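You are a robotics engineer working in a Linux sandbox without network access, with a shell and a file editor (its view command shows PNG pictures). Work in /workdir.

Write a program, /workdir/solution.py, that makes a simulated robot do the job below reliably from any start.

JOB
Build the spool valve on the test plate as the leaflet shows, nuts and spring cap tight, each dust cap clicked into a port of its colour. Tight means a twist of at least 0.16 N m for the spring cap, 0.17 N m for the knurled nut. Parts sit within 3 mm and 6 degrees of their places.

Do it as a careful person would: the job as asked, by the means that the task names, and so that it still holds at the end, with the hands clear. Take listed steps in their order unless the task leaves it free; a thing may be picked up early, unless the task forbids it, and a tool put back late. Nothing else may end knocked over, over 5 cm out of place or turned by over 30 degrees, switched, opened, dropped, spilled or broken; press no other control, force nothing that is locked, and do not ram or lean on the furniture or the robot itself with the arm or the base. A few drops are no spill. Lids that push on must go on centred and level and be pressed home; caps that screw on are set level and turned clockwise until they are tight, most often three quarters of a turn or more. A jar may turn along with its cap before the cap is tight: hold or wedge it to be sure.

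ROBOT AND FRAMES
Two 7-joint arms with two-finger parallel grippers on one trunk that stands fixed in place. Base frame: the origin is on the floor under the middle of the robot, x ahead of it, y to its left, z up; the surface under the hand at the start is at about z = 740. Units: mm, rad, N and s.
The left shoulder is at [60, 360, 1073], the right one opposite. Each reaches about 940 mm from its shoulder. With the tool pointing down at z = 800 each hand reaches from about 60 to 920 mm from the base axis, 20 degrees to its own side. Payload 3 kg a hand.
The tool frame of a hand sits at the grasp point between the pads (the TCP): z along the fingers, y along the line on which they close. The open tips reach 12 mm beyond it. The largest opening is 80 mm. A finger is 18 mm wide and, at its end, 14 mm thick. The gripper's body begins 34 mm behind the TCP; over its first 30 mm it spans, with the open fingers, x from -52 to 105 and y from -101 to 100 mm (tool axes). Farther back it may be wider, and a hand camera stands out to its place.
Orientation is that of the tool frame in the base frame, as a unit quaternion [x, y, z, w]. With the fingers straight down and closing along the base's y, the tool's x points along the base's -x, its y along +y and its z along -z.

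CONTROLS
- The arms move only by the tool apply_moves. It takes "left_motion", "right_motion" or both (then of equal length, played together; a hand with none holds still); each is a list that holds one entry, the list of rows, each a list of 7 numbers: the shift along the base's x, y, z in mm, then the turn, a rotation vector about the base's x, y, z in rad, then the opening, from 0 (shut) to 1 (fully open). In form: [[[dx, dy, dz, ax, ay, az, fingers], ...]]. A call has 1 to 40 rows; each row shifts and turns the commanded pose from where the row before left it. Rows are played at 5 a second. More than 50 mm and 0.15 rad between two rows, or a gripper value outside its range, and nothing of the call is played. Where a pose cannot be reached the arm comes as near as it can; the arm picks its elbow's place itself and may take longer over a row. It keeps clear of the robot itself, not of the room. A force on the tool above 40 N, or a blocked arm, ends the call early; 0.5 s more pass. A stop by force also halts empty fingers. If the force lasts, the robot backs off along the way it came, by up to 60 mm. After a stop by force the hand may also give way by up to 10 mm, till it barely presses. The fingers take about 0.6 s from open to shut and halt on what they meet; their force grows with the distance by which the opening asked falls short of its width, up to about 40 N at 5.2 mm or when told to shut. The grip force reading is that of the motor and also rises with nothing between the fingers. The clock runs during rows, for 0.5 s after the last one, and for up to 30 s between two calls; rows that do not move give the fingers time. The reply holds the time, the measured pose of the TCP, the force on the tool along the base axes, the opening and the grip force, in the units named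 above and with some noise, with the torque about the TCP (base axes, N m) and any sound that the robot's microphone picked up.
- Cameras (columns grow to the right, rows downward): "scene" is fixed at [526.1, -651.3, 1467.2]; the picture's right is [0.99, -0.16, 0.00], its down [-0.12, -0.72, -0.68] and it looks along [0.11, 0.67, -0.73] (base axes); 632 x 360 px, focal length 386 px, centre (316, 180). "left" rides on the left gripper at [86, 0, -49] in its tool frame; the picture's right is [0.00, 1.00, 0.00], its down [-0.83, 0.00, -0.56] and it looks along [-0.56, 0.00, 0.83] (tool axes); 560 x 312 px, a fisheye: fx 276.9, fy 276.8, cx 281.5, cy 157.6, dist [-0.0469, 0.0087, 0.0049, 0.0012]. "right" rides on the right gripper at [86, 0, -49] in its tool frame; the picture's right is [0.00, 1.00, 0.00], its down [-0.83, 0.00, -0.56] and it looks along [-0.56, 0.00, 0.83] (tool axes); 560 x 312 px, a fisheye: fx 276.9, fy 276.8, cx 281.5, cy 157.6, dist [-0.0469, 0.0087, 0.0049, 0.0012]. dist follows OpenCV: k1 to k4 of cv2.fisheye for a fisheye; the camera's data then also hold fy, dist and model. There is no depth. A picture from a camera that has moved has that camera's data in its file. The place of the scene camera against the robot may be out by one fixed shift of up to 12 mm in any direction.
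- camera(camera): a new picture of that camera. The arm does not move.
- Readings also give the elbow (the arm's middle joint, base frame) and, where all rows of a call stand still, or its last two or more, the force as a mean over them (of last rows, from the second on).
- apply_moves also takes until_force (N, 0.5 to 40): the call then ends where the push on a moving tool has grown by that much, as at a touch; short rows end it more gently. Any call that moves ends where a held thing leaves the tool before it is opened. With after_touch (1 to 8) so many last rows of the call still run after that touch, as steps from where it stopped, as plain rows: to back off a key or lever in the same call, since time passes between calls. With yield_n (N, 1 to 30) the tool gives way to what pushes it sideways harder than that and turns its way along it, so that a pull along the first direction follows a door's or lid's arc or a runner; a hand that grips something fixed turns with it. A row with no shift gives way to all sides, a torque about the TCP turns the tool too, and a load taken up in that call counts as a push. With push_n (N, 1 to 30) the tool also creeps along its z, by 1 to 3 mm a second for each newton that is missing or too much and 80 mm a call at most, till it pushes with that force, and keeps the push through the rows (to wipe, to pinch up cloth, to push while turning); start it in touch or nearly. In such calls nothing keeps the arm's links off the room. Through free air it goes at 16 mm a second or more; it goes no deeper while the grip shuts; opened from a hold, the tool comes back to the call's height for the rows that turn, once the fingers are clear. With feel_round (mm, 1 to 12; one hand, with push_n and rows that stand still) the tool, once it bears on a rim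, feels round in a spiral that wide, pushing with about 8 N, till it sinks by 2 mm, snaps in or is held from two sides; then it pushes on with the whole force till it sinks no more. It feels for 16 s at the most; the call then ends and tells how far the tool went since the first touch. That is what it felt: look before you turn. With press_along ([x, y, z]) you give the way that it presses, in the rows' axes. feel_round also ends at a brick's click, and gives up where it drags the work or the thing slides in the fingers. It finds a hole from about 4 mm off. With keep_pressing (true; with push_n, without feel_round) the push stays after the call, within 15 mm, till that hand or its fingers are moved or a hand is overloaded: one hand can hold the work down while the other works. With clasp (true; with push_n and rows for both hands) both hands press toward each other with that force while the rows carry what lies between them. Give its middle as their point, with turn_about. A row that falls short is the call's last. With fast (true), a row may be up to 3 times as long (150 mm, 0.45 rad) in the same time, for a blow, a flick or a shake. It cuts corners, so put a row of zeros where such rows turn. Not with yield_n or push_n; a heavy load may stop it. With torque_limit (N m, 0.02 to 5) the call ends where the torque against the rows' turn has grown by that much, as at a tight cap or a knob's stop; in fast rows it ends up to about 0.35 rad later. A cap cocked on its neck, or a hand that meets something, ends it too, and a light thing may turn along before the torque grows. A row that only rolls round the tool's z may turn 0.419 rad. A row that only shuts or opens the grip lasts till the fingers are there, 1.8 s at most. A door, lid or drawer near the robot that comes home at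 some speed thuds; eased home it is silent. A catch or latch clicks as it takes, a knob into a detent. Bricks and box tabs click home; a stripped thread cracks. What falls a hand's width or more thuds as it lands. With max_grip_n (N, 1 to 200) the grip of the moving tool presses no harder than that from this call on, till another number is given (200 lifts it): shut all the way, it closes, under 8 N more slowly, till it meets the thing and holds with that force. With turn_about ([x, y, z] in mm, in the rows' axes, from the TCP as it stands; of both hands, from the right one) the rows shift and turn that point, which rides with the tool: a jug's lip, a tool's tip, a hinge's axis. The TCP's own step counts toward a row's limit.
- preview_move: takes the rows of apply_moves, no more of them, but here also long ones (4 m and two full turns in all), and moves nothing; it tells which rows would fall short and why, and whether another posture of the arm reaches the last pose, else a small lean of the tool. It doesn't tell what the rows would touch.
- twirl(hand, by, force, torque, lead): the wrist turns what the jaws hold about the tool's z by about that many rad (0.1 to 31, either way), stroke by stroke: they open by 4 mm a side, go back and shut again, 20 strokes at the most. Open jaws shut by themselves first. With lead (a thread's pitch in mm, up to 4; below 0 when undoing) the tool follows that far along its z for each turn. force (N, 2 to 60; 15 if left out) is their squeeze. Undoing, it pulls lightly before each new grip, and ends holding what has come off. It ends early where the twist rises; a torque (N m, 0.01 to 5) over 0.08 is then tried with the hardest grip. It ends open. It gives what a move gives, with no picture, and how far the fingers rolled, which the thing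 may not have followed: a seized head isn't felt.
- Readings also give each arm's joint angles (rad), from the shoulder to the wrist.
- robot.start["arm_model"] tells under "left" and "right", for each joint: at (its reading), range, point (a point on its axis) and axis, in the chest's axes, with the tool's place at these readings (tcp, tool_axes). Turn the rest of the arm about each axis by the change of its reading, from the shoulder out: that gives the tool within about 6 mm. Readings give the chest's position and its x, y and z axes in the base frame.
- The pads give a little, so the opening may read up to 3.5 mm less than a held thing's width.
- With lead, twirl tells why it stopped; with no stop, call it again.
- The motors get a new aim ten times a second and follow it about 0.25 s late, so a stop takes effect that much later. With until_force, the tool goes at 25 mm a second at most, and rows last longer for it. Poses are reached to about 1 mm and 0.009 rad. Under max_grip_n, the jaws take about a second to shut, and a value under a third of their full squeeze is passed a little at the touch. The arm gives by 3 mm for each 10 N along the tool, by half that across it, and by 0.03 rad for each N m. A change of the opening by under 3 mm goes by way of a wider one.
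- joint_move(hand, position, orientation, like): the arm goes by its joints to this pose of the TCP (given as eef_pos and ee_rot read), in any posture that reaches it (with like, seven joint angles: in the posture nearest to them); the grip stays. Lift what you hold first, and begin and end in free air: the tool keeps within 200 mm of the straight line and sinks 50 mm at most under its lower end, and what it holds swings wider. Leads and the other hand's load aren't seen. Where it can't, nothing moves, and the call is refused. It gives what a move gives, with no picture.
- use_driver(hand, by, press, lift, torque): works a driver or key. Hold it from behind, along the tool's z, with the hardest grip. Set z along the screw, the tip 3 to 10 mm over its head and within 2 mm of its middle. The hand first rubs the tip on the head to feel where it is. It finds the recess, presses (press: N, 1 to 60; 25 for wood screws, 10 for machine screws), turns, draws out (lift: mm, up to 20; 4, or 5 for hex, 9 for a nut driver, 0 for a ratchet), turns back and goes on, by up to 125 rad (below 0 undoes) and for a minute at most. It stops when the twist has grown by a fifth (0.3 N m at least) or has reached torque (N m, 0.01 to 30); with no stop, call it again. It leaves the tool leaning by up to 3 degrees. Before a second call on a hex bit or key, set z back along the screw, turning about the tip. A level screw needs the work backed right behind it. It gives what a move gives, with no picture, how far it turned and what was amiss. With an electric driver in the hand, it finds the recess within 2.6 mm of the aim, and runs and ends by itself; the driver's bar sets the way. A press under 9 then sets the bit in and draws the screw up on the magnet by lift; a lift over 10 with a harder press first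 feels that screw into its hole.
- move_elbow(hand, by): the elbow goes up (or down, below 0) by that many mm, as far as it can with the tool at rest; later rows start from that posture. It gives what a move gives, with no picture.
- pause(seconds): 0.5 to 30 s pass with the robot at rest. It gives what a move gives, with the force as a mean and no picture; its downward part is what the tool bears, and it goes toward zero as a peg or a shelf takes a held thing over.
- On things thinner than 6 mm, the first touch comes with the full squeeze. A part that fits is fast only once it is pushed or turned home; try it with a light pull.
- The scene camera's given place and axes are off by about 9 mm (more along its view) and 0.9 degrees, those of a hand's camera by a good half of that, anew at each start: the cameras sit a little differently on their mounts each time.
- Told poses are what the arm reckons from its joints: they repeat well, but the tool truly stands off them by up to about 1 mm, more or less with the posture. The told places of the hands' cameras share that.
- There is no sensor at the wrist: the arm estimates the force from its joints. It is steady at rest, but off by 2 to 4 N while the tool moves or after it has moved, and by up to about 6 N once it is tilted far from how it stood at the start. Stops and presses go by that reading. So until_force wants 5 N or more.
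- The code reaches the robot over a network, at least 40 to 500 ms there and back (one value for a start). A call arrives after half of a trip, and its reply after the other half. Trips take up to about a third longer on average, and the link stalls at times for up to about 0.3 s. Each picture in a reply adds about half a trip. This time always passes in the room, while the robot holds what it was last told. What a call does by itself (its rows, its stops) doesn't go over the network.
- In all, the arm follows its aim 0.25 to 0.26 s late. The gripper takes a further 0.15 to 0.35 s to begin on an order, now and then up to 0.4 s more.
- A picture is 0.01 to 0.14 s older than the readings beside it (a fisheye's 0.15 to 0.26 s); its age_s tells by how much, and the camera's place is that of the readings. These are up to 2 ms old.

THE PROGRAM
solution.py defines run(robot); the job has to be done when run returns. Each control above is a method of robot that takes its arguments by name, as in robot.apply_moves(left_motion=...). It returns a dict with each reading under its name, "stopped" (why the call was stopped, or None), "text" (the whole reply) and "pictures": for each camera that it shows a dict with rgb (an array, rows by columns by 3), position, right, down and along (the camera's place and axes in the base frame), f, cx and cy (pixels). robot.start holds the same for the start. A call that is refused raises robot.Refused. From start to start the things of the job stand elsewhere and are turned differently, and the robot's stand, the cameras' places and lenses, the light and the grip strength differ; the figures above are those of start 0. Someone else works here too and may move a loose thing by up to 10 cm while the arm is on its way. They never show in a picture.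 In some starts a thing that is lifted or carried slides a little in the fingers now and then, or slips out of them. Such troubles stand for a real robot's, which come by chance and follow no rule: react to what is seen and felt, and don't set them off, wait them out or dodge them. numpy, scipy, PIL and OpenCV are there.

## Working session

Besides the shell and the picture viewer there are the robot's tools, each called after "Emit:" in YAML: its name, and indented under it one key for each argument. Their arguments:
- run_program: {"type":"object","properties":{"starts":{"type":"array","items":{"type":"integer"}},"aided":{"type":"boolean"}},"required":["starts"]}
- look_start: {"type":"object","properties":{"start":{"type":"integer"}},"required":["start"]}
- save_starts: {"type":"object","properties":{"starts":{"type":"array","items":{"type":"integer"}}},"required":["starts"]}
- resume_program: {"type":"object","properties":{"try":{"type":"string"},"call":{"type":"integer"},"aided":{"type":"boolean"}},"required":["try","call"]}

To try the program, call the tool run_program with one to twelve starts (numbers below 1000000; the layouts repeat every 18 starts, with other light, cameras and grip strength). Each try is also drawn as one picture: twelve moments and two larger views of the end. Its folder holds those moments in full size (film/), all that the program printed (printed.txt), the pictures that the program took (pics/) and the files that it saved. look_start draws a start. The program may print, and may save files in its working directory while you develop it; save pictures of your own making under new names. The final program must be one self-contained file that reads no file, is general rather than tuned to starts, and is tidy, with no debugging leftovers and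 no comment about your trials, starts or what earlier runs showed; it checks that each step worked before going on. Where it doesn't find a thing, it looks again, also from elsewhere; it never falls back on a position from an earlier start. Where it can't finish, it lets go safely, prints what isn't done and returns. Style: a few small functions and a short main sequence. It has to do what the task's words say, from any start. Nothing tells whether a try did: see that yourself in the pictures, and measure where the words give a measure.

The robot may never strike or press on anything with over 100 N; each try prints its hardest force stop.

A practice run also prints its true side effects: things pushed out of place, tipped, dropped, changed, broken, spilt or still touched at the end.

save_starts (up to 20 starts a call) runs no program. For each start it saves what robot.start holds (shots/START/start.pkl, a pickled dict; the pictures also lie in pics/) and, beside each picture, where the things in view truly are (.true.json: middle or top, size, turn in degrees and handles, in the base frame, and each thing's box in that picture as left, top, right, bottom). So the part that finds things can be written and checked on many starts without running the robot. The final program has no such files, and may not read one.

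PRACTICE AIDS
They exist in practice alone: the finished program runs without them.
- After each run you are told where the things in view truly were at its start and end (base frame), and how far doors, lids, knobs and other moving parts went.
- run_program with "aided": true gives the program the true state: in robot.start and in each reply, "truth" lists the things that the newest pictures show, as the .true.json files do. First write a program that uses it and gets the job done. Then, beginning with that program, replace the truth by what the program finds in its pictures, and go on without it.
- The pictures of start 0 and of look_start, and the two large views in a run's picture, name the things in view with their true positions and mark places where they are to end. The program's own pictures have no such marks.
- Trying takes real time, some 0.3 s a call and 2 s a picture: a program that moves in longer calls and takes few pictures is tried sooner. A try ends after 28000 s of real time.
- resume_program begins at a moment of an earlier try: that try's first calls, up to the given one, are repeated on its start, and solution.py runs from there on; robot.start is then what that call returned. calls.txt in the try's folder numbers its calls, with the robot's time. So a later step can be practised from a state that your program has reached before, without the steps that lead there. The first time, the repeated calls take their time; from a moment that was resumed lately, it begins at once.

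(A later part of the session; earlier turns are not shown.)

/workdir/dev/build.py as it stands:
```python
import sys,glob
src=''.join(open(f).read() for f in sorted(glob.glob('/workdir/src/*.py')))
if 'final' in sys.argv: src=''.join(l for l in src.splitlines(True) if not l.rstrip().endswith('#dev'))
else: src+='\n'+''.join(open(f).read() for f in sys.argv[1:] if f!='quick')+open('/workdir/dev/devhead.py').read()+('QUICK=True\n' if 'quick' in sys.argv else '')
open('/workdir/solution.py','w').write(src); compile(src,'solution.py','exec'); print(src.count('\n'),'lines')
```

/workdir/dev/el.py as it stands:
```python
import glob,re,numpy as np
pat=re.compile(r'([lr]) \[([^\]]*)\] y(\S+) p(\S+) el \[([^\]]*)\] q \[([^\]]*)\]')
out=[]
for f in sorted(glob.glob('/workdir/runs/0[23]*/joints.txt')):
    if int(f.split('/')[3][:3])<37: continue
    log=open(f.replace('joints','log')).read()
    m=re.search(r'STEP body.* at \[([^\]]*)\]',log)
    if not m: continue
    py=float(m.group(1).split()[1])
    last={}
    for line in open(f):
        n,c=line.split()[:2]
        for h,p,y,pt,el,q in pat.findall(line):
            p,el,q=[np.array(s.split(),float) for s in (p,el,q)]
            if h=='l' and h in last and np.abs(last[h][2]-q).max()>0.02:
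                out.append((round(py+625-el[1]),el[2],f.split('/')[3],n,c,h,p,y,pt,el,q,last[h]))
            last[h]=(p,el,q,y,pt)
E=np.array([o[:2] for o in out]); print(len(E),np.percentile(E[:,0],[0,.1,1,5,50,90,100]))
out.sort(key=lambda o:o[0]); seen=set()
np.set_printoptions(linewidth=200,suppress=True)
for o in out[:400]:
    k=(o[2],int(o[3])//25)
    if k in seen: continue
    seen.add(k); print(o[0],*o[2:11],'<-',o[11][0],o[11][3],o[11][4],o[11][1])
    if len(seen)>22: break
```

Emit:
run_program:
  starts: [158,147,151,148,161,146]
  aided: true

```text
start 158: the program ran to its end; ended at 1665 s after 879 calls; force stops 0; side effects: none; picture: runs/038_start158/film.png
truly, at the start (base frame, mm): valve body middle [734.0, 106.0, 779.0], turned -177.0 degrees; bronze sleeve middle [747.0, 33.0, 784.0], turned 158.0 degrees; passed spool middle [562.0, 153.0, 790.0], turned -109.0 degrees; spring seat middle [630.0, 179.0, 750.0], turned 6.0 degrees; coil spring middle [414.0, 25.0, 753.0], turned 137.0 degrees; spring cap middle [694.0, -247.0, 775.0], turned 18.0 degrees; knurled nut middle [484.0, -382.0, 748.0], turned -48.0 degrees; knurled nut middle [528.0, -169.0, 748.0], turned -52.0 degrees; red dust cap middle [672.0, -332.0, 751.0], turned -7.0 degrees; yellow dust cap middle [760.0, -135.0, 751.0], turned 89.0 degrees; yellow dust cap middle [569.0, -410.0, 751.0], turned 35.0 degrees; green dust cap middle [545.0, -223.0, 751.0], turned 69.0 degrees; plug holder middle [580.0, -328.0, 750.0], turned -73.0 degrees
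truly, at the end (base frame, mm): valve body middle [651.0, -80.0, 804.0], turned 91.0 degrees; bronze sleeve middle [651.0, -80.0, 809.0], turned 113.0 degrees; passed spool middle [651.0, -80.0, 815.0], turned -127.0 degrees; spring seat middle [651.0, -80.0, 868.0], turned -6.0 degrees; coil spring middle [651.0, -81.0, 883.0], turned 115.0 degrees; spring cap middle [651.0, -80.0, 868.0], turned 66.0 degrees; knurled nut middle [651.0, -138.0, 790.0], turned 160.0 degrees; knurled nut middle [651.0, -22.0, 790.0], turned -8.0 degrees; red dust cap middle [581.0, -5.0, 767.0], turned 37.0 degrees; yellow dust cap middle [581.0, -55.0, 767.0], turned 6.0 degrees; yellow dust cap middle [581.0, -105.0, 767.0], turned 169.0 degrees; green dust cap middle [581.0, -155.0, 767.0], turned 54.0 degrees; plug holder middle [580.0, -328.0, 750.0], turned -73.0 degrees
Mishap: the body has slipped.
Mishap: the sleeve has slipped.
Mishap: the left arm did not get to [651. -80. 968.]: dropped.
Mishap: the spool does not go in.
Mishap: the spring does not go in.
Mishap: the right arm did not get to [651. -80. 972.]: dropped.
The valve is built.

start 147: the program ran to its end; ended at 1850 s after 1001 calls; force stops 0; side effects: none; picture: runs/038_start147/film.png
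truly, at the start (base frame, mm): valve body middle [591.0, 190.0, 779.0], turned 30.0 degrees; bronze sleeve middle [770.0, 164.0, 784.0], turned 68.0 degrees; passed spool middle [484.0, 228.0, 790.0], turned -60.0 degrees; spring seat middle [780.0, -1.0, 750.0], turned -128.0 degrees; coil spring middle [734.0, 311.0, 753.0], turned 116.0 degrees; spring cap middle [766.0, -351.0, 775.0], turned -121.0 degrees; knurled nut middle [632.0, -300.0, 748.0], turned -150.0 degrees; knurled nut middle [428.0, -175.0, 748.0], turned -82.0 degrees; red dust cap middle [755.0, -219.0, 751.0], turned -122.0 degrees; yellow dust cap middle [707.0, -65.0, 751.0], turned 99.0 degrees; yellow dust cap middle [490.0, -345.0, 751.0], turned 161.0 degrees; green dust cap middle [709.0, 9.0, 751.0], turned -127.0 degrees; plug holder middle [561.0, -255.0, 750.0], turned -90.0 degrees
truly, at the end (base frame, mm): valve body middle [651.0, 20.0, 804.0], turned 91.0 degrees; spring cap middle [651.0, 20.0, 868.0], turned 14.0 degrees; knurled nut middle [651.0, 78.0, 790.0], turned -44.0 degrees; knurled nut middle [651.0, -38.0, 790.0], turned 103.0 degrees; red dust cap middle [581.0, 95.0, 767.0], turned -93.0 degrees; yellow dust cap middle [581.0, -5.0, 767.0], turned -111.0 degrees; yellow dust cap middle [581.0, 45.0, 767.0], turned -102.0 degrees; green dust cap middle [581.0, -55.0, 767.0], turned 129.0 degrees; plug holder middle [561.0, -256.0, 750.0], turned -90.0 degrees
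Mishap: the right arm did not get to [652. 111. 817.]: dropped.
Mishap: the left arm did not get to [652.  21. 946.]: dropped.
Mishap: the spool has slipped.
Mishap: the seat has slipped.
Mishap: the spring does not go in.
Mishap: the right arm did not get to [652.  21. 973.]: dropped.
The valve is built.

start 151: the program ran to its end; ended at 1839 s after 945 calls; force stops 0; side effects: none; picture: runs/038_start151/film.png
truly, at the start (base frame, mm): valve body middle [715.0, 339.0, 779.0], turned 20.0 degrees; bronze sleeve middle [660.0, 98.0, 784.0], turned -116.0 degrees; passed spool middle [627.0, 176.0, 790.0], turned -122.0 degrees; spring seat middle [532.0, -150.0, 750.0], turned 93.0 degrees; coil spring middle [478.0, -40.0, 753.0], turned 63.0 degrees; spring cap middle [707.0, -271.0, 775.0], turned -105.0 degrees; knurled nut middle [805.0, -55.0, 748.0], turned -27.0 degrees; knurled nut middle [774.0, -334.0, 748.0], turned -34.0 degrees; red dust cap middle [785.0, -392.0, 751.0], turned 115.0 degrees; yellow dust cap middle [704.0, -477.0, 751.0], turned 82.0 degrees; yellow dust cap middle [752.0, -125.0, 751.0], turned -169.0 degrees; green dust cap middle [797.0, -269.0, 751.0], turned -31.0 degrees; plug holder middle [611.0, -355.0, 750.0], turned -90.0 degrees
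truly, at the end (base frame, mm): valve body middle [701.0, -80.0, 804.0], turned -89.0 degrees; spring cap middle [701.0, -80.0, 868.0], turned -82.0 degrees; knurled nut middle [701.0, -138.0, 790.0], turned -119.0 degrees; knurled nut middle [701.0, -22.0, 790.0], turned -67.0 degrees; red dust cap middle [631.0, -5.0, 767.0], turned 160.0 degrees; yellow dust cap middle [631.0, -55.0, 767.0], turned 108.0 degrees; yellow dust cap middle [631.0, -105.0, 767.0], turned -109.0 degrees; green dust cap middle [631.0, -155.0, 767.0], turned -7.0 degrees; plug holder middle [611.0, -355.0, 750.0], turned -90.0 degrees
Mishap: the fingers met something at the body.
Mishap: the spool has slipped.
Mishap: the right arm did not get to [702. -79. 894.]: stopped in row 14 (right hand): the held thing left the tool; the commanded pose is now the measured one.
Mishap: the right arm did not get to [632. -54. 806.]: dropped.
The valve is built.

start 148: the program ran to its end; ended at 3215 s after 1574 calls; force stops 0; side effects: none; picture: runs/038_start148/film.png
truly, at the start (base frame, mm): valve body middle [822.0, -30.0, 779.0], turned -83.0 degrees; bronze sleeve middle [654.0, 164.0, 784.0], turned -4.0 degrees; passed spool middle [725.0, 168.0, 790.0], turned -115.0 degrees; spring seat middle [812.0, 257.0, 750.0], turned 38.0 degrees; coil spring middle [567.0, 21.0, 753.0], turned -30.0 degrees; spring cap middle [805.0, -389.0, 775.0], turned -128.0 degrees; knurled nut middle [514.0, -335.0, 748.0], turned -87.0 degrees; knurled nut middle [577.0, -90.0, 748.0], turned -33.0 degrees; red dust cap middle [760.0, -123.0, 751.0], turned 176.0 degrees; yellow dust cap middle [587.0, 80.0, 751.0], turned 110.0 degrees; yellow dust cap middle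 [674.0, -274.0, 751.0], turned -179.0 degrees; green dust cap middle [823.0, -284.0, 751.0], turned -149.0 degrees; plug holder middle [611.0, -305.0, 750.0], turned -90.0 degrees
truly, at the end (base frame, mm): valve body middle [701.0, -30.0, 804.0], turned -90.0 degrees; spring cap middle [701.0, -30.0, 868.0], turned -97.0 degrees; knurled nut middle [701.0, 28.0, 790.0], turned -69.0 degrees; knurled nut middle [701.0, -88.0, 790.0], turned -142.0 degrees; red dust cap middle [631.0, 45.0, 767.0], turned 172.0 degrees; yellow dust cap middle [631.0, -55.0, 767.0], turned 30.0 degrees; yellow dust cap middle [631.0, -5.0, 767.0], turned -68.0 degrees; green dust cap middle [631.0, -105.0, 767.0], turned -127.0 degrees; plug holder middle [611.0, -305.0, 750.0], turned -90.0 degrees
Mishap: the left arm did not get to [ 700. -120.  817.]: dropped.
Mishap: the sleeve has slipped.
Mishap: the left arm did not get to [700. -30. 968.]: dropped.
Mishap: the fingers did not shut on the spring.
Mishap: the right arm did not get to [630.  45. 804.]: dropped.
Mishap: there is no way to take the red.
Mishap: there is no way to take the red.
Mishap: the fingers met something at the red.
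Mishap: the fingers did not shut on the red.
Mishap: the left arm did not get to [630. -55. 806.]: dropped.
The valve is built.

start 161: the program ran to its end; ended at 1702 s after 762 calls; force stops 0; side effects: none; picture: runs/038_start161/film.png
truly, at the start (base frame, mm): valve body middle [687.0, 178.0, 779.0], turned -8.0 degrees; bronze sleeve middle [436.0, -66.0, 784.0], turned -167.0 degrees; passed spool middle [674.0, 275.0, 790.0], turned -89.0 degrees; spring seat middle [493.0, 0.0, 750.0], turned 95.0 degrees; coil spring middle [580.0, 214.0, 753.0], turned -50.0 degrees; spring cap middle [500.0, -120.0, 775.0], turned -9.0 degrees; knurled nut middle [380.0, -126.0, 748.0], turned -73.0 degrees; knurled nut middle [530.0, -227.0, 748.0], turned -90.0 degrees; red dust cap middle [775.0, -287.0, 751.0], turned -119.0 degrees; yellow dust cap middle [703.0, -127.0, 751.0], turned -179.0 degrees; yellow dust cap middle [715.0, -219.0, 751.0], turned 138.0 degrees; green dust cap middle [656.0, -403.0, 751.0], turned -78.0 degrees; plug holder middle [561.0, -355.0, 750.0], turned -90.0 degrees
truly, at the end (base frame, mm): valve body middle [651.0, -80.0, 804.0], turned 91.0 degrees; bronze sleeve middle [651.0, -80.0, 809.0], turned 74.0 degrees; spring seat middle [651.0, -80.0, 868.0], turned 127.0 degrees; coil spring middle [651.0, -81.0, 883.0], turned -63.0 degrees; spring cap middle [651.0, -80.0, 868.0], turned -9.0 degrees; knurled nut middle [651.0, -22.0, 790.0], turned -61.0 degrees; knurled nut middle [651.0, -138.0, 790.0], turned 61.0 degrees; red dust cap middle [581.0, -5.0, 767.0], turned -81.0 degrees; yellow dust cap middle [581.0, -105.0, 767.0], turned 76.0 degrees; yellow dust cap middle [581.0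, -55.0, 767.0], turned -102.0 degrees; green dust cap middle [581.0, -155.0, 767.0], turned -41.0 degrees; plug holder middle [561.0, -355.0, 750.0], turned -90.0 degrees
Mishap: the right arm did not get to [651. -80. 945.]: dropped.
Mishap: the left arm did not get to [651. -80. 968.]: dropped.
Mishap: the right arm did not get to [651. -80. 885.]: dropped.
The valve is built.

start 146: the program ran to its end; ended at 2701 s after 1513 calls; force stops 0; side effects: none; picture: runs/038_start146/film.png
truly, at the start (base frame, mm): valve body middle [685.0, 189.0, 779.0], turned -43.0 degrees; bronze sleeve middle [770.0, 35.0, 784.0], turned 6.0 degrees; passed spool middle [444.0, 274.0, 790.0], turned -114.0 degrees; spring seat middle [538.0, -131.0, 750.0], turned -31.0 degrees; coil spring middle [654.0, 320.0, 753.0], turned -125.0 degrees; spring cap middle [721.0, -195.0, 775.0], turned -6.0 degrees; knurled nut middle [401.0, -94.0, 748.0], turned 42.0 degrees; knurled nut middle [414.0, -299.0, 748.0], turned 71.0 degrees; red dust cap middle [643.0, -391.0, 751.0], turned -15.0 degrees; yellow dust cap middle [667.0, -146.0, 751.0], turned -139.0 degrees; yellow dust cap middle [483.0, -82.0, 751.0], turned -87.0 degrees; green dust cap middle [508.0, -247.0, 751.0], turned 140.0 degrees; plug holder middle [561.0, -305.0, 750.0], turned -90.0 degrees
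truly, at the end (base frame, mm): valve body middle [651.0, -30.0, 804.0], turned -89.0 degrees; spring cap middle [651.0, -30.0, 868.0], turned 7.0 degrees; knurled nut middle [651.0, -88.0, 790.0], turned 13.0 degrees; knurled nut middle [651.0, 28.0, 790.0], turned 85.0 degrees; red dust cap middle [581.0, 45.0, 767.0], turned 21.0 degrees; yellow dust cap middle [581.0, -55.0, 767.0], turned -177.0 degrees; yellow dust cap middle [581.0, -5.0, 767.0], turned -43.0 degrees; green dust cap middle [581.0, -105.0, 767.0], turned 28.0 degrees; plug holder middle [561.0, -305.0, 750.0], turned -90.0 degrees
Mishap: the body has slipped.
Mishap: the left arm did not get to [651. -29. 968.]: dropped.
Mishap: the right arm did not get to [651. -29. 894.]: dropped.
Mishap: the left arm did not get to [651. -29. 913.]: dropped.
Mishap: the cap has slipped.
Mishap: the right arm did not get to [581.  46. 804.]: dropped.
Mishap: the right arm did not get to [ 581. -104.  804.]: dropped.
The valve is built.
```

```bash
cd /workdir; grep -c "leant\|blocked" runs/038*/log.txt; grep -c move_elbow runs/038*/joints.txt; sed -i 's/<37: continue/<38: continue/' dev/el.py; python3 dev/el.py | head -5; grep -h "placed \(spool\|sleeve\|seat\|spring\)" runs/038*/log.txt | cut -c1-140; grep -B8 "met something at the body" runs/038_start151/log.txt | cut -c1-220
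```

```text
runs/038_start146/log.txt:0
runs/038_start147/log.txt:0
runs/038_start148/log.txt:0
runs/038_start151/log.txt:0
runs/038_start158/log.txt:0
runs/038_start161/log.txt:0
runs/038_start146/joints.txt:0
runs/038_start147/joints.txt:0
runs/038_start148/joints.txt:0
runs/038_start151/joints.txt:1
runs/038_start158/joints.txt:0
runs/038_start161/joints.txt:0
1226 [175.   176.   184.25 194.   323.   413.   539.  ]
175 038_start151 220 apply_moves l [679. 379. 862.] -138 -0 [ 282.  371. 1312.] [-0.06  0.49  0.03  1.96 -0.03  0.69 -2.43] <- [679. 378. 990.] -139 -0 [ 230.  367. 1352.]
181 038_start151 246 apply_moves l [676. 376. 880.] 14 0 [ 273.  365. 1321.] [-0.02  0.45 -0.    1.97  0.    0.72  0.21] <- [676. 376. 990.] 14 0 [ 228.  364. 1353.]
182 038_start158 3 apply_moves l [450. 340. 990.] 0 -10 [  55.  363. 1400.] [ 0.08 -0.27 -0.03  2.56  0.    1.02  0.05] <- [ 581.  214. 1069.] -0 -0 [ 135.  339. 1390.]
184 038_start151 251 apply_moves l [675. 376. 841.] 14 -0 [ 291.  362. 1304.] [ 0.    0.53 -0.03  1.96  0.02  0.66  0.2 ] <- [675. 376. 840.] 14 0 [ 290.  362. 1304.]
589s/880/134 #323 [57] placed sleeve [651.08 -29.15 765.29] yaw 0.0 tilt 0.0 err [1.08 0.85 0.04] tilt 0 yaw -8.0
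907s/1217/209 #489 [83] placed spool [651.08 -29.15 765.29] yaw 0.0 tilt 0.0 err [ 1.08  0.85 -0.21] tilt 0 yaw 179.0
1275s/1641/266 #701 [114] placed seat [651.08 -29.15 858.79] yaw 0.0 tilt 0.0 err [1.08 0.85 0.04] tilt 0 yaw 117.0
1550s/1953/308 #860 [140] placed spring [651.08 -29.15 870.29] yaw 0.0 tilt 0.0 err [1.08 0.85 0.14] tilt 180 yaw -118.0
669s/1031/192 #380 [71] placed sleeve [651.85  20.65 765.75] yaw 0.0 tilt 0.0 err [ 0.85 -0.35  0.5 ] tilt 0 yaw -16.0
847s/1230/236 #495 [99] placed spool [651.85  20.65 765.75] yaw 0.0 tilt 0.0 err [0.85 0.65 0.25] tilt 0 yaw -74.0
1083s/1520/287 #636 [133] placed seat [651.85  20.65 859.25] yaw 0.0 tilt 0.0 err [ 0.85 -0.35  0.5 ] tilt 0 yaw -137.0
1290s/1895/312 #714 [143] placed spring [651.85  20.65 870.75] yaw 0.0 tilt 0.0 err [-0.15  0.65  0.6 ] tilt 0 yaw 90.0
698s/936/144 #359 [67] placed sleeve [699.98 -29.86 765.19] yaw 0.0 tilt 0.0 err [-1.02 -0.86 -0.06] tilt 0 yaw -24.0
1310s/1568/275 #633 [114] placed spool [699.98 -29.86 765.19] yaw 0.0 tilt 0.0 err [-1.02  0.14 -0.31] tilt 0 yaw -25.0
1369s/1630/279 #666 [118] placed seat [699.98 -29.86 858.69] yaw 0.0 tilt 0.0 err [-2.02  0.14 -0.06] tilt 0 yaw 15.0
1583s/1849/316 #772 [139] placed spring [699.98 -29.86 870.19] yaw 0.0 tilt 0.0 err [-1.02  0.14  0.04] tilt 0 yaw 20.0
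710s/996/172 #367 [61] placed sleeve [701.82 -79.34 765.48] yaw 0.0 tilt 0.0 err [ 0.82 -0.34  0.23] tilt 0 yaw -124.0
908s/1193/215 #479 [89] placed spool [701.82 -79.34 765.48] yaw 0.0 tilt 0.0 err [-0.18 -0.34 -0.02] tilt 0 yaw -149.0
1084s/1417/250 #580 [110] placed seat [701.82 -79.34 858.98] yaw 0.0 tilt 0.0 err [ 0.82 -0.34  0.23] tilt 0 yaw 138.0
1207s/1657/255 #619 [114] placed spring [701.82 -79.34 870.48] yaw 0.0 tilt 0.0 err [0.82 0.66 0.33] tilt 0 yaw 60.0
618s/953/176 #378 [78] placed sleeve [650.63 -80.11 764.98] yaw 0.0 tilt 0.0 err [-0.37 -0.11 -0.27] tilt 0 yaw 113.0
964s/1422/239 #539 [105] placed spool [650.63 -80.11 764.98] yaw 0.0 tilt 0.0 err [-0.37  0.89 -0.52] tilt 0 yaw -127.0
1002s/1468/242 #568 [109] placed seat [650.63 -80.11 858.48] yaw 0.0 tilt 0.0 err [-0.37  0.89 -0.27] tilt 0 yaw -10.0
1214s/1861/268 #656 [119] placed spring [650.63 -80.11 869.98] yaw 0.0 tilt 0.0 err [-1.37  0.89 -0.17] tilt 0 yaw 115.0
724s/948/138 #344 [57] placed sleeve [650.77 -79.92 764.96] yaw 0.1 tilt 0.0 err [-1.23  0.08 -0.29] tilt 0 yaw 73.0
946s/1159/183 #440 [78] placed spool [650.77 -79.92 764.96] yaw 0.1 tilt 0.0 err [-0.23 -0.92 -0.54] tilt 0 yaw -112.0
1224s/1462/235 #569 [109] placed seat [650.77 -79.92 858.46] yaw 0.1 tilt 0.0 err [-0.23  0.08 -0.29] tilt 0 yaw 126.0
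1283s/1513/238 #599 [113] placed spring [650.77 -79.92 869.96] yaw 0.1 tilt 0.0 err [-0.23  0.08 -0.19] tilt 0 yaw -64.0
275s/461/77 #144   >  {'until_force': 15} r [ 754.9 -124.1  773.3] F [-0.6, 1.2, -2.1] T -0.10 w 19.00 []
291s/485/79 #150   >  {'until_force': 6} r [492.   73.4 764.5] F [-0.7, 1.0, 3.3] T 0.11 w 19.00 []
296s/506/91 #154 STEP body [716.87 339.01 740.  ] up True left y20 p0 > y-90 p0 at [701.82 -79.34 765.48] cost 1.3
312s/519/91 #156   > joint_move {'hand': 'right', 'position': [400.0, -390.0, 1060.0], 'orientation': [0.0, 1.0, 0.0, 6.123233995736766e-17], 'like': [-0.08800737352774077, -0.6020576869166053, 0.0, 2.709433427390974, 0.
318s/523/91 #159   > joint_move {'hand': 'left', 'position': [716.873756112628, 339.01035207695656, 990.0], 'orientation': [0.17056207715667593, -0.9853469327277576, -1.0443915092292354e-17, -6.033509836073554e-17], 'lik
321s/527/91 #162    sighting body [-0.51  0.4   0.  ] edges 0.58 colour 0.47
321s/527/91 #162 [27] above body [716.36 339.41 741.25] yaw 109.6 tilt 0.0 err [1.36 0.41 1.  ] tilt 0 yaw 20.0
329s/534/91 #168   >  {'until_force': 7} l [716.6 339.2 820.6] F [-1.0, -0.3, 5.4] T -0.09 w 53.00 ['stopped in row 7 (left hand): FORCE']
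331s/537/91 #170 TROUBLE the fingers met something at the body
```

```bash
cd /workdir && python3 dev/build.py final && grep -n "trace\|detail\|#dev\|QUICK" solution.py; awk 'length>120' solution.py | wc -l; python3 -c "import solution"; cp solution.py dev/final_039.py; wc -l solution.py
```

```text
1536 lines
0
1536 solution.py
```

```bash
cd /workdir && sed -n 1,420p solution.py
```

```text
"""Build the spool valve on its test plate, with two arms and their hand cameras.

Lengths are in mm, yaw and pitch in degrees. The origin of a part is the middle of its foot; that of
the plate is the valve's axis on its top face, with the ports on the side of negative x.
"""
import contextlib
import functools
import itertools
import re
from collections import Counter, namedtuple

import cv2
import numpy as np
from scipy.optimize import least_squares
from scipy.spatial.transform import Rotation as Rot

TABLE = 740.0
UP = np.array([0.0, 0.0, 1.0])
RNG = np.random.default_rng(0)
cv2.setNumThreads(1)


class Trouble(Exception):
    """A step did not work."""


# ---------------------------------------------------------------- shapes

Solid = namedtuple('Solid', 'round mid half')
Kind = namedtuple('Kind', 'solids rings colour grip', defaults=(None,))


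def cylinder(r, z0, z1, x=0, y=0):
    return Solid(True, np.array([x, y, (z0 + z1) / 2]), np.array([r, r, (z1 - z0) / 2]))


def box(x0, x1, y0, y1, z0, z1):
    low, high = np.sort([[x0, y0, z0], [x1, y1, z1]], axis=0)
    return Solid(False, (low + high) / 2, (high - low) / 2)


PORTS = [('red', 75), ('yellow', 25), ('yellow', -25), ('green', -75)]
PORT_X, STUD_Y = -70, 58
DUST_CAP = [cylinder(9.7, 9, 22), cylinder(5.7, 0, 9)]

# Rings are further round edges (x, y, z, r); grip is the height of the TCP over the foot.
KINDS = {
    'plate': Kind([box(-97.4, 37.4, -104.7, 104.7, -25, 0), box(-41, -19, -127, 127, -25, -19)]
                  + [cylinder(4, 0, 19, 0, y) for y in (STUD_Y, -STUD_Y)]
                  + [cylinder(5, -19, -16, -30, y) for y in (116, -116)],
                  [(PORT_X, y, 0, 13.45) for _, y in PORTS], 'slate'),
    'leaflet': Kind([box(0, 150, -210, 210, 0, 328)], [], 'table'),
    'walls': Kind([box(-500, 600, 625, 700, -25, 900), box(455, 600, -700, 700, -25, 900)], [], None),
    'holder': Kind([box(-25, 25, -100, 100, 0, 20)], [], 'white'),
    'body': Kind([box(-22, 22, -22, 22, 8, 68), box(-22, 22, -72, 72, 0, 8), cylinder(17.7, 68, 77.5)],
                 [(0, STUD_Y, 8, 4.3), (0, -STUD_Y, 8, 4.3), (0, 0, 78, 14.5)], 'blue', 60),
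    'nut': Kind([cylinder(12.2, 4, 16), cylinder(9, 0, 4)], [(0, 0, 16, 4.2)], 'brass', 17.5),
    'sleeve': Kind([cylinder(13.8, 0.5, 87.5)], [(0, 0, 88, 11.5)], 'bronze', 88),
    'spool': Kind([cylinder(11, 1, 99)], [(0, 0, 100, 5)] + [(0, 0, z, 11) for z in (24, 32, 62, 70, 78, 84)],
                  'polished', 101),
    'seat': Kind([cylinder(14.4, 0, 11), cylinder(6.3, 11, 18.5)], [], 'black', 14.5),
    'spring': Kind([cylinder(9.9, 0.5, 25.7)], [(0, 0, 26, 7)], 'wire', 22),
    'cap': Kind([cylinder(21.5, 0, 68)], [(0, 0, 0, 18)], 'matt', 62),
    'red': Kind(DUST_CAP, [], 'red', 25),
    'yellow': Kind(DUST_CAP, [], 'yellow', 25),
    'green': Kind(DUST_CAP, [], 'green', 25),
}


def turned(yaw, pitch=0):
    return Rot.from_euler('ZY', np.stack(np.broadcast_arrays(yaw, pitch), -1), degrees=True)


def circle(n):
    a = np.arange(n) * 2 * np.pi / n
    return np.stack([np.cos(a), np.sin(a), 0 * a], -1)


def skin(solid, gap):
    """Points all over the surface of a solid, about gap apart."""
    counts = np.ceil(2 * solid.half / gap).astype(int) + 1
    grid = np.stack(np.meshgrid(*[np.linspace(-1, 1, n) for n in counts]), -1).reshape(-1, 3)
    grid = grid[np.abs(grid).max(1) == 1]
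    if solid.round:
        grid[:, :2] *= (np.abs(grid[:, :2]).max(1) / (np.hypot(*grid.T[:2]) + 1e-9))[:, None]
    return solid.mid + grid * solid.half


@functools.cache
def kind_skin(kind, gap):
    return np.vstack([skin(solid, gap) for solid in KINDS[kind].solids])


class Thing:
    """Solids at a place."""

    def __init__(self, kind, pos, rot=Rot.identity(), solids=None):
        self.kind, self.pos, self.rot = kind, np.array(pos, float), rot
        self.solids = solids or KINDS[kind].solids
        self.axes = rot.as_matrix()
        self.height = max(s.mid[2] + s.half[2] for s in self.solids)
        self.width = 2 * self.solids[0].half[0]
        self.middle = self.world(UP * self.height / 2)
        self.extent = max(np.linalg.norm(np.abs(s.mid - UP * self.height / 2) + s.half) for s in self.solids)
        self.upright = self.axes[2, 2] > 0.995
        self.yaw = np.degrees(np.arctan2(-self.axes[0, 1], self.axes[1, 1]))

    def world(self, points):
        return np.asarray(points, float) @ self.axes.T + self.pos

    def local(self, points):
        return (points - self.pos) @ self.axes

    def skin(self, gap=8):
        return self.world(kind_skin(self.kind, gap))

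    def distance(self, points):
        """Distance of the points from the surface, below 0 inside."""
        points, least = self.local(points), np.inf
        for s in self.solids:
            x, y, z = np.moveaxis(np.abs(points - s.mid), -1, 0)
            side = [np.hypot(x, y) - s.half[0]] if s.round else [x - s.half[0], y - s.half[1]]
            d = np.array(side + [z - s.half[2]])
            least = np.minimum(least, np.sqrt((np.maximum(d, 0) ** 2).sum(0)) + np.minimum(d.max(0), 0))
        return least

    def outline(self, eye):
        """Points on the edges that are seen from the eye, and the edges' directions."""
        lines, rings = [], [(np.array(ring[:3]), ring[3]) for ring in KINDS[self.kind].rings]
        for s in self.solids:
            up, to_eye = UP * s.half[2], self.local(eye) - s.mid
            if s.round:
                rings += [(s.mid + up, s.half[0]), (s.mid - up, s.half[0])]
                aside = np.arccos(min(1, s.half[0] / np.hypot(*to_eye[:2])))
                for a in np.arctan2(to_eye[1], to_eye[0]) + np.array([aside, -aside]):
                    lines.append((s.mid + s.half * [np.cos(a), np.sin(a), 0], up))
            else:
                for k, signs in itertools.product(range(3), itertools.product((1, -1), repeat=2)):
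                    lines.append((s.mid + s.half * np.insert(signs, k, 0), s.half * np.eye(3)[k]))
        points, ways = [], []
        for mid, half in lines:
            n = int(np.clip(np.linalg.norm(half), 2, 24))
            points.append(mid + np.outer((2 * np.arange(n) + 1) / n - 1, half))
            ways.append(np.tile(half / np.linalg.norm(half), (n, 1)))
        for mid, r in rings:
            unit = circle(int(np.clip(3 * r, 16, 44)))
            points.append(mid + r * unit)
            ways.append(np.cross(UP, unit))
        points, ways = self.world(np.vstack(points)), np.vstack(ways) @ self.axes.T
        seen = ~hidden(points, eye, [self], -0.15)
        return points[seen], ways[seen]


def without(things, thing):
    return [t for t in things if t is not thing]


def turns_matter(thing):
    """Whether the thing looks different when it is turned about the vertical."""
    return not thing.solids[0].round or abs(thing.axes[2, 2]) < 0.995


def hidden(points, eye, things, margin=1.0):
    """Whether the line from each point to the eye runs through one of the things."""
    length = np.linalg.norm(eye - points, axis=1)
    ways = (eye - points) / length[:, None]
    blocked = np.zeros(len(points), bool)
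    for thing in things:
        along, todo = np.full(len(points), 0.7 + 2 * max(margin, 0)), np.flatnonzero(~blocked)
        for _ in range(30):
            d = thing.distance(points[todo] + ways[todo] * along[todo, None])
            blocked[todo[d < margin]] = True
            along[todo] += np.maximum(d, 1.5)
            todo = todo[(d >= margin) & (along[todo] < length[todo])]
            if not len(todo):
                break
    return blocked


def fingers(opening):
    """The solids of the two fingers, in the tool frame."""
    w = opening / 2
    return [box(-x, x, side * (w + y0), side * (w + y1), z0, z1) for side in (1, -1)
            for x, y0, y1, z0, z1 in ((9, 0, 14, -7, 12), (10, 2, 22, -20, -7), (11, 8, 28, -36, -20))]


# ---------------------------------------------------------------- vision

# Middle and spread of log brightness, log(red / green) and log(green / blue), against the table's.
COLOURS = {
    'slate': ([-0.55, -0.08, -0.17], [0.50, 0.05, 0.06]),
    'white': ([0.32, -0.04, -0.08], [0.28, 0.05, 0.05]), 'blue': ([-0.80, -0.42, -0.56], [0.90, 0.28, 0.28]),
    'brass': ([-0.40, 0.17, 0.36], [0.80, 0.09, 0.18]), 'bronze': ([-0.65, 0.21, 0.44], [0.70, 0.10, 0.15]),
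    'black': ([-1.30, -0.06, -0.14], [0.55, 0.08, 0.10]), 'polished': ([-0.40, 0.02, 0.07], [0.45, 0.05, 0.05]),
    'wire': ([-0.40, -0.03, -0.07], [0.90, 0.05, 0.05]), 'matt': ([0.05, -0.06, -0.13], [0.50, 0.05, 0.06]),
    'red': ([-0.55, 0.85, -0.06], [0.80, 0.38, 0.20]), 'yellow': ([-0.25, 0.16, 0.92], [0.80, 0.14, 0.38]),
    'green': ([-0.50, -0.68, 0.33], [0.80, 0.38, 0.25]), 'table': ([0.00, 0.00, 0.00], [0.80, 0.04, 0.05]),
}


class View:
    """A picture of a hand's fisheye camera."""

    def __init__(self, picture, arm, opening):
        self.picture, self.arm, self.cache, self.novel = picture, arm, {}, 1
        self.fingers = Thing('fingers', arm.pos, arm.rot, fingers(opening))
        log = np.log(cv2.GaussianBlur(picture['rgb'].astype(np.float32), (0, 0), 0.6) + 8)
        self.tones = np.dstack([log.mean(2), log[..., 0] - log[..., 1], log[..., 1] - log[..., 2]])
        self.size = np.array(log.shape[1::-1])
        self.lens = self.within(np.stack(np.meshgrid(*map(np.arange, self.size)), -1))
        self.mount(arm.mount)

    def mount(self, error):
        """Set the camera's place to the told one, corrected by a shift and a turn in its own axes."""
        u, _, v = np.linalg.svd(np.array([self.picture[k] for k in ('right', 'down', 'along')]).T)
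        self.eye = self.picture['position'] + u @ v @ error[:3]
        self.axes = u @ v @ Rot.from_rotvec(error[3:]).as_matrix()

    def project(self, points):
        p = self.picture
        x, y, z = np.moveaxis(((points - self.eye) @ self.axes).astype(points.dtype), -1, 0)
        r = np.sqrt(x * x + y * y) + 1e-6
        angle = np.arctan2(r, z)
        k, a2 = [float(k) for k in p['dist']], angle * angle
        scale = angle * (1 + a2 * (k[0] + a2 * (k[1] + a2 * (k[2] + a2 * k[3])))) / r
        return np.stack([float(p['f']) * scale * x + float(p['cx']), float(p['fy']) * scale * y + float(p['cy'])], -1)

    def within(self, pixels):
        return ((pixels > 3) & (pixels < self.size - 4)).all(-1) & (np.hypot(*(pixels - self.size / 2).T).T < 285)

    def likeness(self, colour):
        """How much each pixel is of that colour, from 0 to 1."""
        if colour == 'other':
            return 1 - np.maximum(self.likeness('table'), self.likeness('slate'))
        if colour not in self.cache:
            middle, spread = np.float32(COLOURS[colour])
            alike = 1 / (1 + (((self.tones - self.arm.tone - middle) / spread) ** 2).sum(2) ** 3)
            if colour == 'wire':
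                rough = cv2.GaussianBlur(np.hypot(*self.slopes(0.7))[..., 0], (0, 0), 2)
                alike *= np.minimum(1, rough / 0.08)
            alike *= 1 if colour in ('table', 'slate') else self.novel
            self.cache[colour] = np.maximum(alike, self.likeness('wire')) if colour == 'polished' else alike
        return self.cache[colour]

    def compare(self, first, parts):
        """From now on, see parts only where these were or where the first picture from here was different."""
        new, old, window = cv2.blur(self.tones, (3, 3)), cv2.blur(first.tones, (3, 3)), np.ones((5, 5))
        new -= np.median(new - old, axis=(0, 1))
        change = np.maximum(new - cv2.dilate(old, window), cv2.erode(old, window) - new)
        change = (change / np.float32([0.15, 0.05, 0.05])).max(2)
        self.novel = np.clip(cv2.dilate(change, window) + ~self.clear_of(parts), 0.1, 1)

    def slopes(self, blur):
        smooth = cv2.GaussianBlur(self.tones, (0, 0), blur)
        return [cv2.Sobel(smooth, -1, *way, ksize=1, scale=blur) for way in ((1, 0), (0, 1))]

    def clear_of(self, things):
        """Which pixels show none of the things."""
        mask = np.zeros(self.tones.shape[:2], np.uint8)
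        for thing in things:
            for s in thing.solids:
                cuts = int(s.half[1] // 30) + 1
                slab = skin(s._replace(half=s.half / [1, cuts, 1] + 1.5), max(6, s.half.max() / 6))
                for y in (2 * np.arange(cuts) + 1 - cuts) * s.half[1] / cuts:
                    pixels = self.project(np.maximum(thing.world(slab + [0, y, 0]), [-np.inf, -np.inf, TABLE]))
                    cv2.fillConvexPoly(mask, cv2.convexHull(np.round(pixels).astype(np.int32)), 1)
        return cv2.dilate(mask, np.ones((5, 5))) == 0

    def free(self, known):
        """How much each pixel tells about things not yet known: little where it shows a known one."""
        return np.float32((self.lens & self.clear_of([self.fingers])) * np.maximum(self.clear_of(known), 0.15))


def sample(image, pixels):
    return cv2.remap(image, pixels.astype(np.float32), None, cv2.INTER_LINEAR)


def probes(kind, up):
    """Groups of points in and round a thing whose axis points up by that much.
    Each has a colour, and how much that colour speaks for the thing there."""
    thing, colour = Thing(kind, [0, 0, 0]), KINDS[kind].colour
    r, top, main = thing.width / 2, thing.height, thing.solids[0]
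    axis = np.outer([0.2, 0.4, 0.6, 0.8], UP * top)
    inner = np.vstack([main.mid + circle(5) * r * 0.6, main.mid + UP * main.half * [[0.6], [-0.6]]])
    outer = np.vstack([circle(4) * (r + 7) + UP * top * 0.9, circle(5) * (r + 7) + UP * top * 0.3])
    if kind == 'plate':
        ports = [(circle(4) * 10.5 + [PORT_X, y, 0], name, 0.2) for name, y in PORTS]
        return ports + [(np.array([[x, y, 0] for x in (-90, -45, 25) for y in (-92, 0, 92)]), colour, 0.4)]
    if kind == 'leaflet':
        sheet = np.array([[0, y, z] for y in (-206, -195, -170, 170, 195, 206) for z in (4, 15, 45)])
        front = np.array([[-0.8 * d, y, -0.6 * d] for y in (-190, 0, 190) for d in (5, 15, 45)])
        end = np.array([[0, y, z] for y in (214, 225, 250) for z in (5, 20)])
        middle = np.array([[0, y, z] for y in (-120, -40, 40, 120) for z in (10, 40, 80)])
        return [(sheet, colour, -1.2), (middle, colour, -0.7), (front, colour, 0.7),
                (end, colour, 0.35), (end * [1, -1, 1], colour, 0.35)]
    if kind in ('holder', 'body'):
        flat = thing.solids[kind == 'body']
        sides = np.array([[x, y, 1] for x in (-1, 1) for y in (-1, -0.75, 0, 0.75, 1)])
        ends = [flat.half * [0, y, 1] + [0, y * d, 0] for y in (-1, 1) for d in (4, 12, 25)]
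        inner = np.vstack([axis[1:], flat.mid + sides * (flat.half - [6, 4, 0])])
        outer = flat.mid + np.vstack([sides * (flat.half + [8, -7, 0]), ends])
    elif kind == 'cap' and abs(up) > 0.7:
        inner, colour = np.vstack([circle(5) * 14, [0, 0, 0]]) + UP * top * (up > 0), colour if up > 0 else 'black'
    elif kind == 'cap':
        knurl = np.array([[-20, y, z] for y in (-9, 0, 9) for z in (47, 53, 59)])
        plain = knurl - UP * 38
        return [(np.vstack([knurl, plain]), colour, 1), (outer, colour, -0.6),
                (knurl, 'wire', 0.5), (plain, 'wire', -0.5)]
    elif kind == 'sleeve':
        inner = np.vstack([axis, circle(3) * 12.5 + UP * 82])
    elif kind == 'spool':
        inner = np.array([[0, y, z] for y in (-8, 0, 8) for z in (4, 27, 50, 73, 96)])
        return [(inner, colour, 0.9), (outer, colour, -0.5), (UP[None] * 100, 'green', 0.6)]
    groups = [(inner, colour, 1), (outer, colour, -0.7)]
    if kind in ('cap', 'spring'):
        groups += [(circle(8) * (r + 25) + UP * top / 2, 'other', -0.7)]
    return groups


def colour_score(groups, places, axes, views, masks):
    """How well the colours of the pictures suit the groups of probes at each of these poses."""
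    score = 0
    for points, colour, weight in groups:
        points = np.float32(points @ axes.transpose(0, 2, 1) + places[:, None])
        alike, seen = (0, 0.12) if weight > 0 else (0.01, 0.01)
        for view, mask in zip(views, masks):
            pixels, trust = view.project(points), np.minimum(1, 300 / np.linalg.norm(places - view.eye, axis=1)) ** 2
            free = sample(mask, pixels)
            alike = alike + trust * (free ** 3 * sample(view.likeness(colour), pixels)).mean(1)
            seen = seen + trust * free.mean(1)
        score = score + weight * alike / seen
    return score


def showing(thing, views, others):
    """How much the pictures have the thing's colours where it should be in sight, from 0 to 1."""
    alike, total = 0, 0.01
    for view, (points, colour, weight) in itertools.product(views, probes(thing.kind, thing.axes[2, 2])):
        points = thing.world(points)
        points = points[view.within(view.project(points)) & ~hidden(points, view.eye, [view.fingers, *others])]
        if weight > 0 and len(points):
            alike += weight * sample(view.likeness(colour), view.project(points)[None]).mean()
            total += weight
    return alike / total


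def edge_score(thing, views, others, blur):
    """A function that tells how well the pictures' edges suit the thing, after each of many small motions."""
    edges = []
    for view in views:
        points, ways = thing.outline(view.eye)
        pixels = view.project(points)
        across = (view.project(points + 0.1 * ways) - pixels)[:, ::-1] * [1, -1]
        seen = view.within(pixels) & ~hidden(points, view.eye, [view.fingers, *others])
        if seen.sum() > 8:
            across = across[seen] / (np.linalg.norm(across[seen], axis=1, keepdims=True) + 1e-9)
            edges.append((view, view.slopes(blur), points[seen] - thing.middle, np.float32(across)))

    def score(shifts, turns=np.eye(3)[None]):
        found = []
        for view, slopes, points, across in edges:
            pixels = view.project(np.float32(points @ turns.transpose(0, 2, 1) + (thing.middle + shifts)[:, None]))
            dx, dy = (sample(image, pixels) for image in slopes)
            slope = np.linalg.norm(dx * across[:, :1] + dy * across[:, 1:], axis=2)
            found.append(slope / (slope + 0.15))
        return np.hstack(found).mean(1) if found else np.zeros(len(shifts))
    return score


def motions(shift=(0, 0, 0), turn=(0, 0, 0), axes=np.eye(3)):
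    """Rows of shift and turn along these axes: the motions that a fit may try, each by about that much."""
    rows = np.zeros((6, 6))
    rows[:3, :3], rows[3:, 3:] = (axes * shift).T, (axes * np.radians(turn)).T
    return rows[rows.any(1)]


def fit(thing, views, moves, others=(), stay=0.004):
    """Move the thing till its edges lie on those of the pictures, at a cost for going far; gives it and the score."""
    others = [t for t in others if t.distance(thing.middle) < 300]
    count, spread, gone = len(moves), np.eye(len(moves)), 0
    sizes = np.linalg.norm(moves * np.repeat([1, max(thing.height, np.ptp(thing.skin(), axis=0).max()) / 2], 3), axis=1)
    for blur in (2, 1.2, 0.7):
        score, mean = edge_score(thing, views, others, blur), np.zeros(count)
        for step in range(5):
            tries = np.vstack([mean, RNG.multivariate_normal(mean, spread, (40 if step else 80) * count)])
            motion = tries @ moves
            scores = score(motion[:, :3], Rot.from_rotvec(motion[:, 3:]).as_matrix())
            best = tries[np.argsort(stay * ((gone + tries) ** 2).sum(1) - scores)[:6 * count]]
            spread = 0.5 * np.cov(best.T) + 0.5 * (best - mean).T @ (best - mean) / len(best)
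            mean = best[:3 * count].mean(0)
        shift, turn = (mean @ moves)[:3], Rot.from_rotvec((mean @ moves)[3:])
        thing = Thing(thing.kind, thing.middle + shift + turn.apply(thing.pos - thing.middle), turn * thing.rot)
        gone, spread = gone + mean, 2 * spread + np.diag(np.minimum(1, 0.3 * blur / sizes) ** 2)
    return thing, scores.max()


def sighting(thing, views, others, shift):
    """The thing as the pictures show it, within about that shift of where it is expected, or None."""
    seen, edges = fit(thing, views, motions(shift, [0, 0, 2 * turns_matter(thing)]), others)
    return seen if edges + showing(seen, views, others) > 0.65 else None


def rests(kind):
    """The ways a thing can rest, as its pitch and the height of its origin or, on its side, of its middle."""
    thing = Thing(kind, [0, 0, 0])
    fixed = {'plate': [(0, 25)], 'holder': [(0, 0)], 'leaflet': [(36, 1)]}
    overturned = [] if kind in ('sleeve', 'spring') else [(180, thing.height)]
    leaning = [(pitch, thing.width / 2 + thing.height / 6) for pitch in (70, 110) if thing.height > 60]
    leaning += {'seat': [(137, 11)], 'nut': [(51, 12)]}.get(kind, [])
    return fixed.get(kind, [(0, 0), (90, thing.width / 2)] + overturned + leaning)


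def ground(places, known):
    """The height of what a thing would stand on at these places."""
    heights = np.full(len(places), TABLE)
    for thing in known:
        if thing.kind in ('plate', 'holder', 'body') and thing.upright:
            for s in thing.solids:
                over = (np.abs(thing.local(places) - s.mid)[:, :2] < s.half[:2] + (3 if s.round else 0)).all(1)
                heights = np.maximum(heights, over * thing.world(s.mid + s.half * UP)[2])
```

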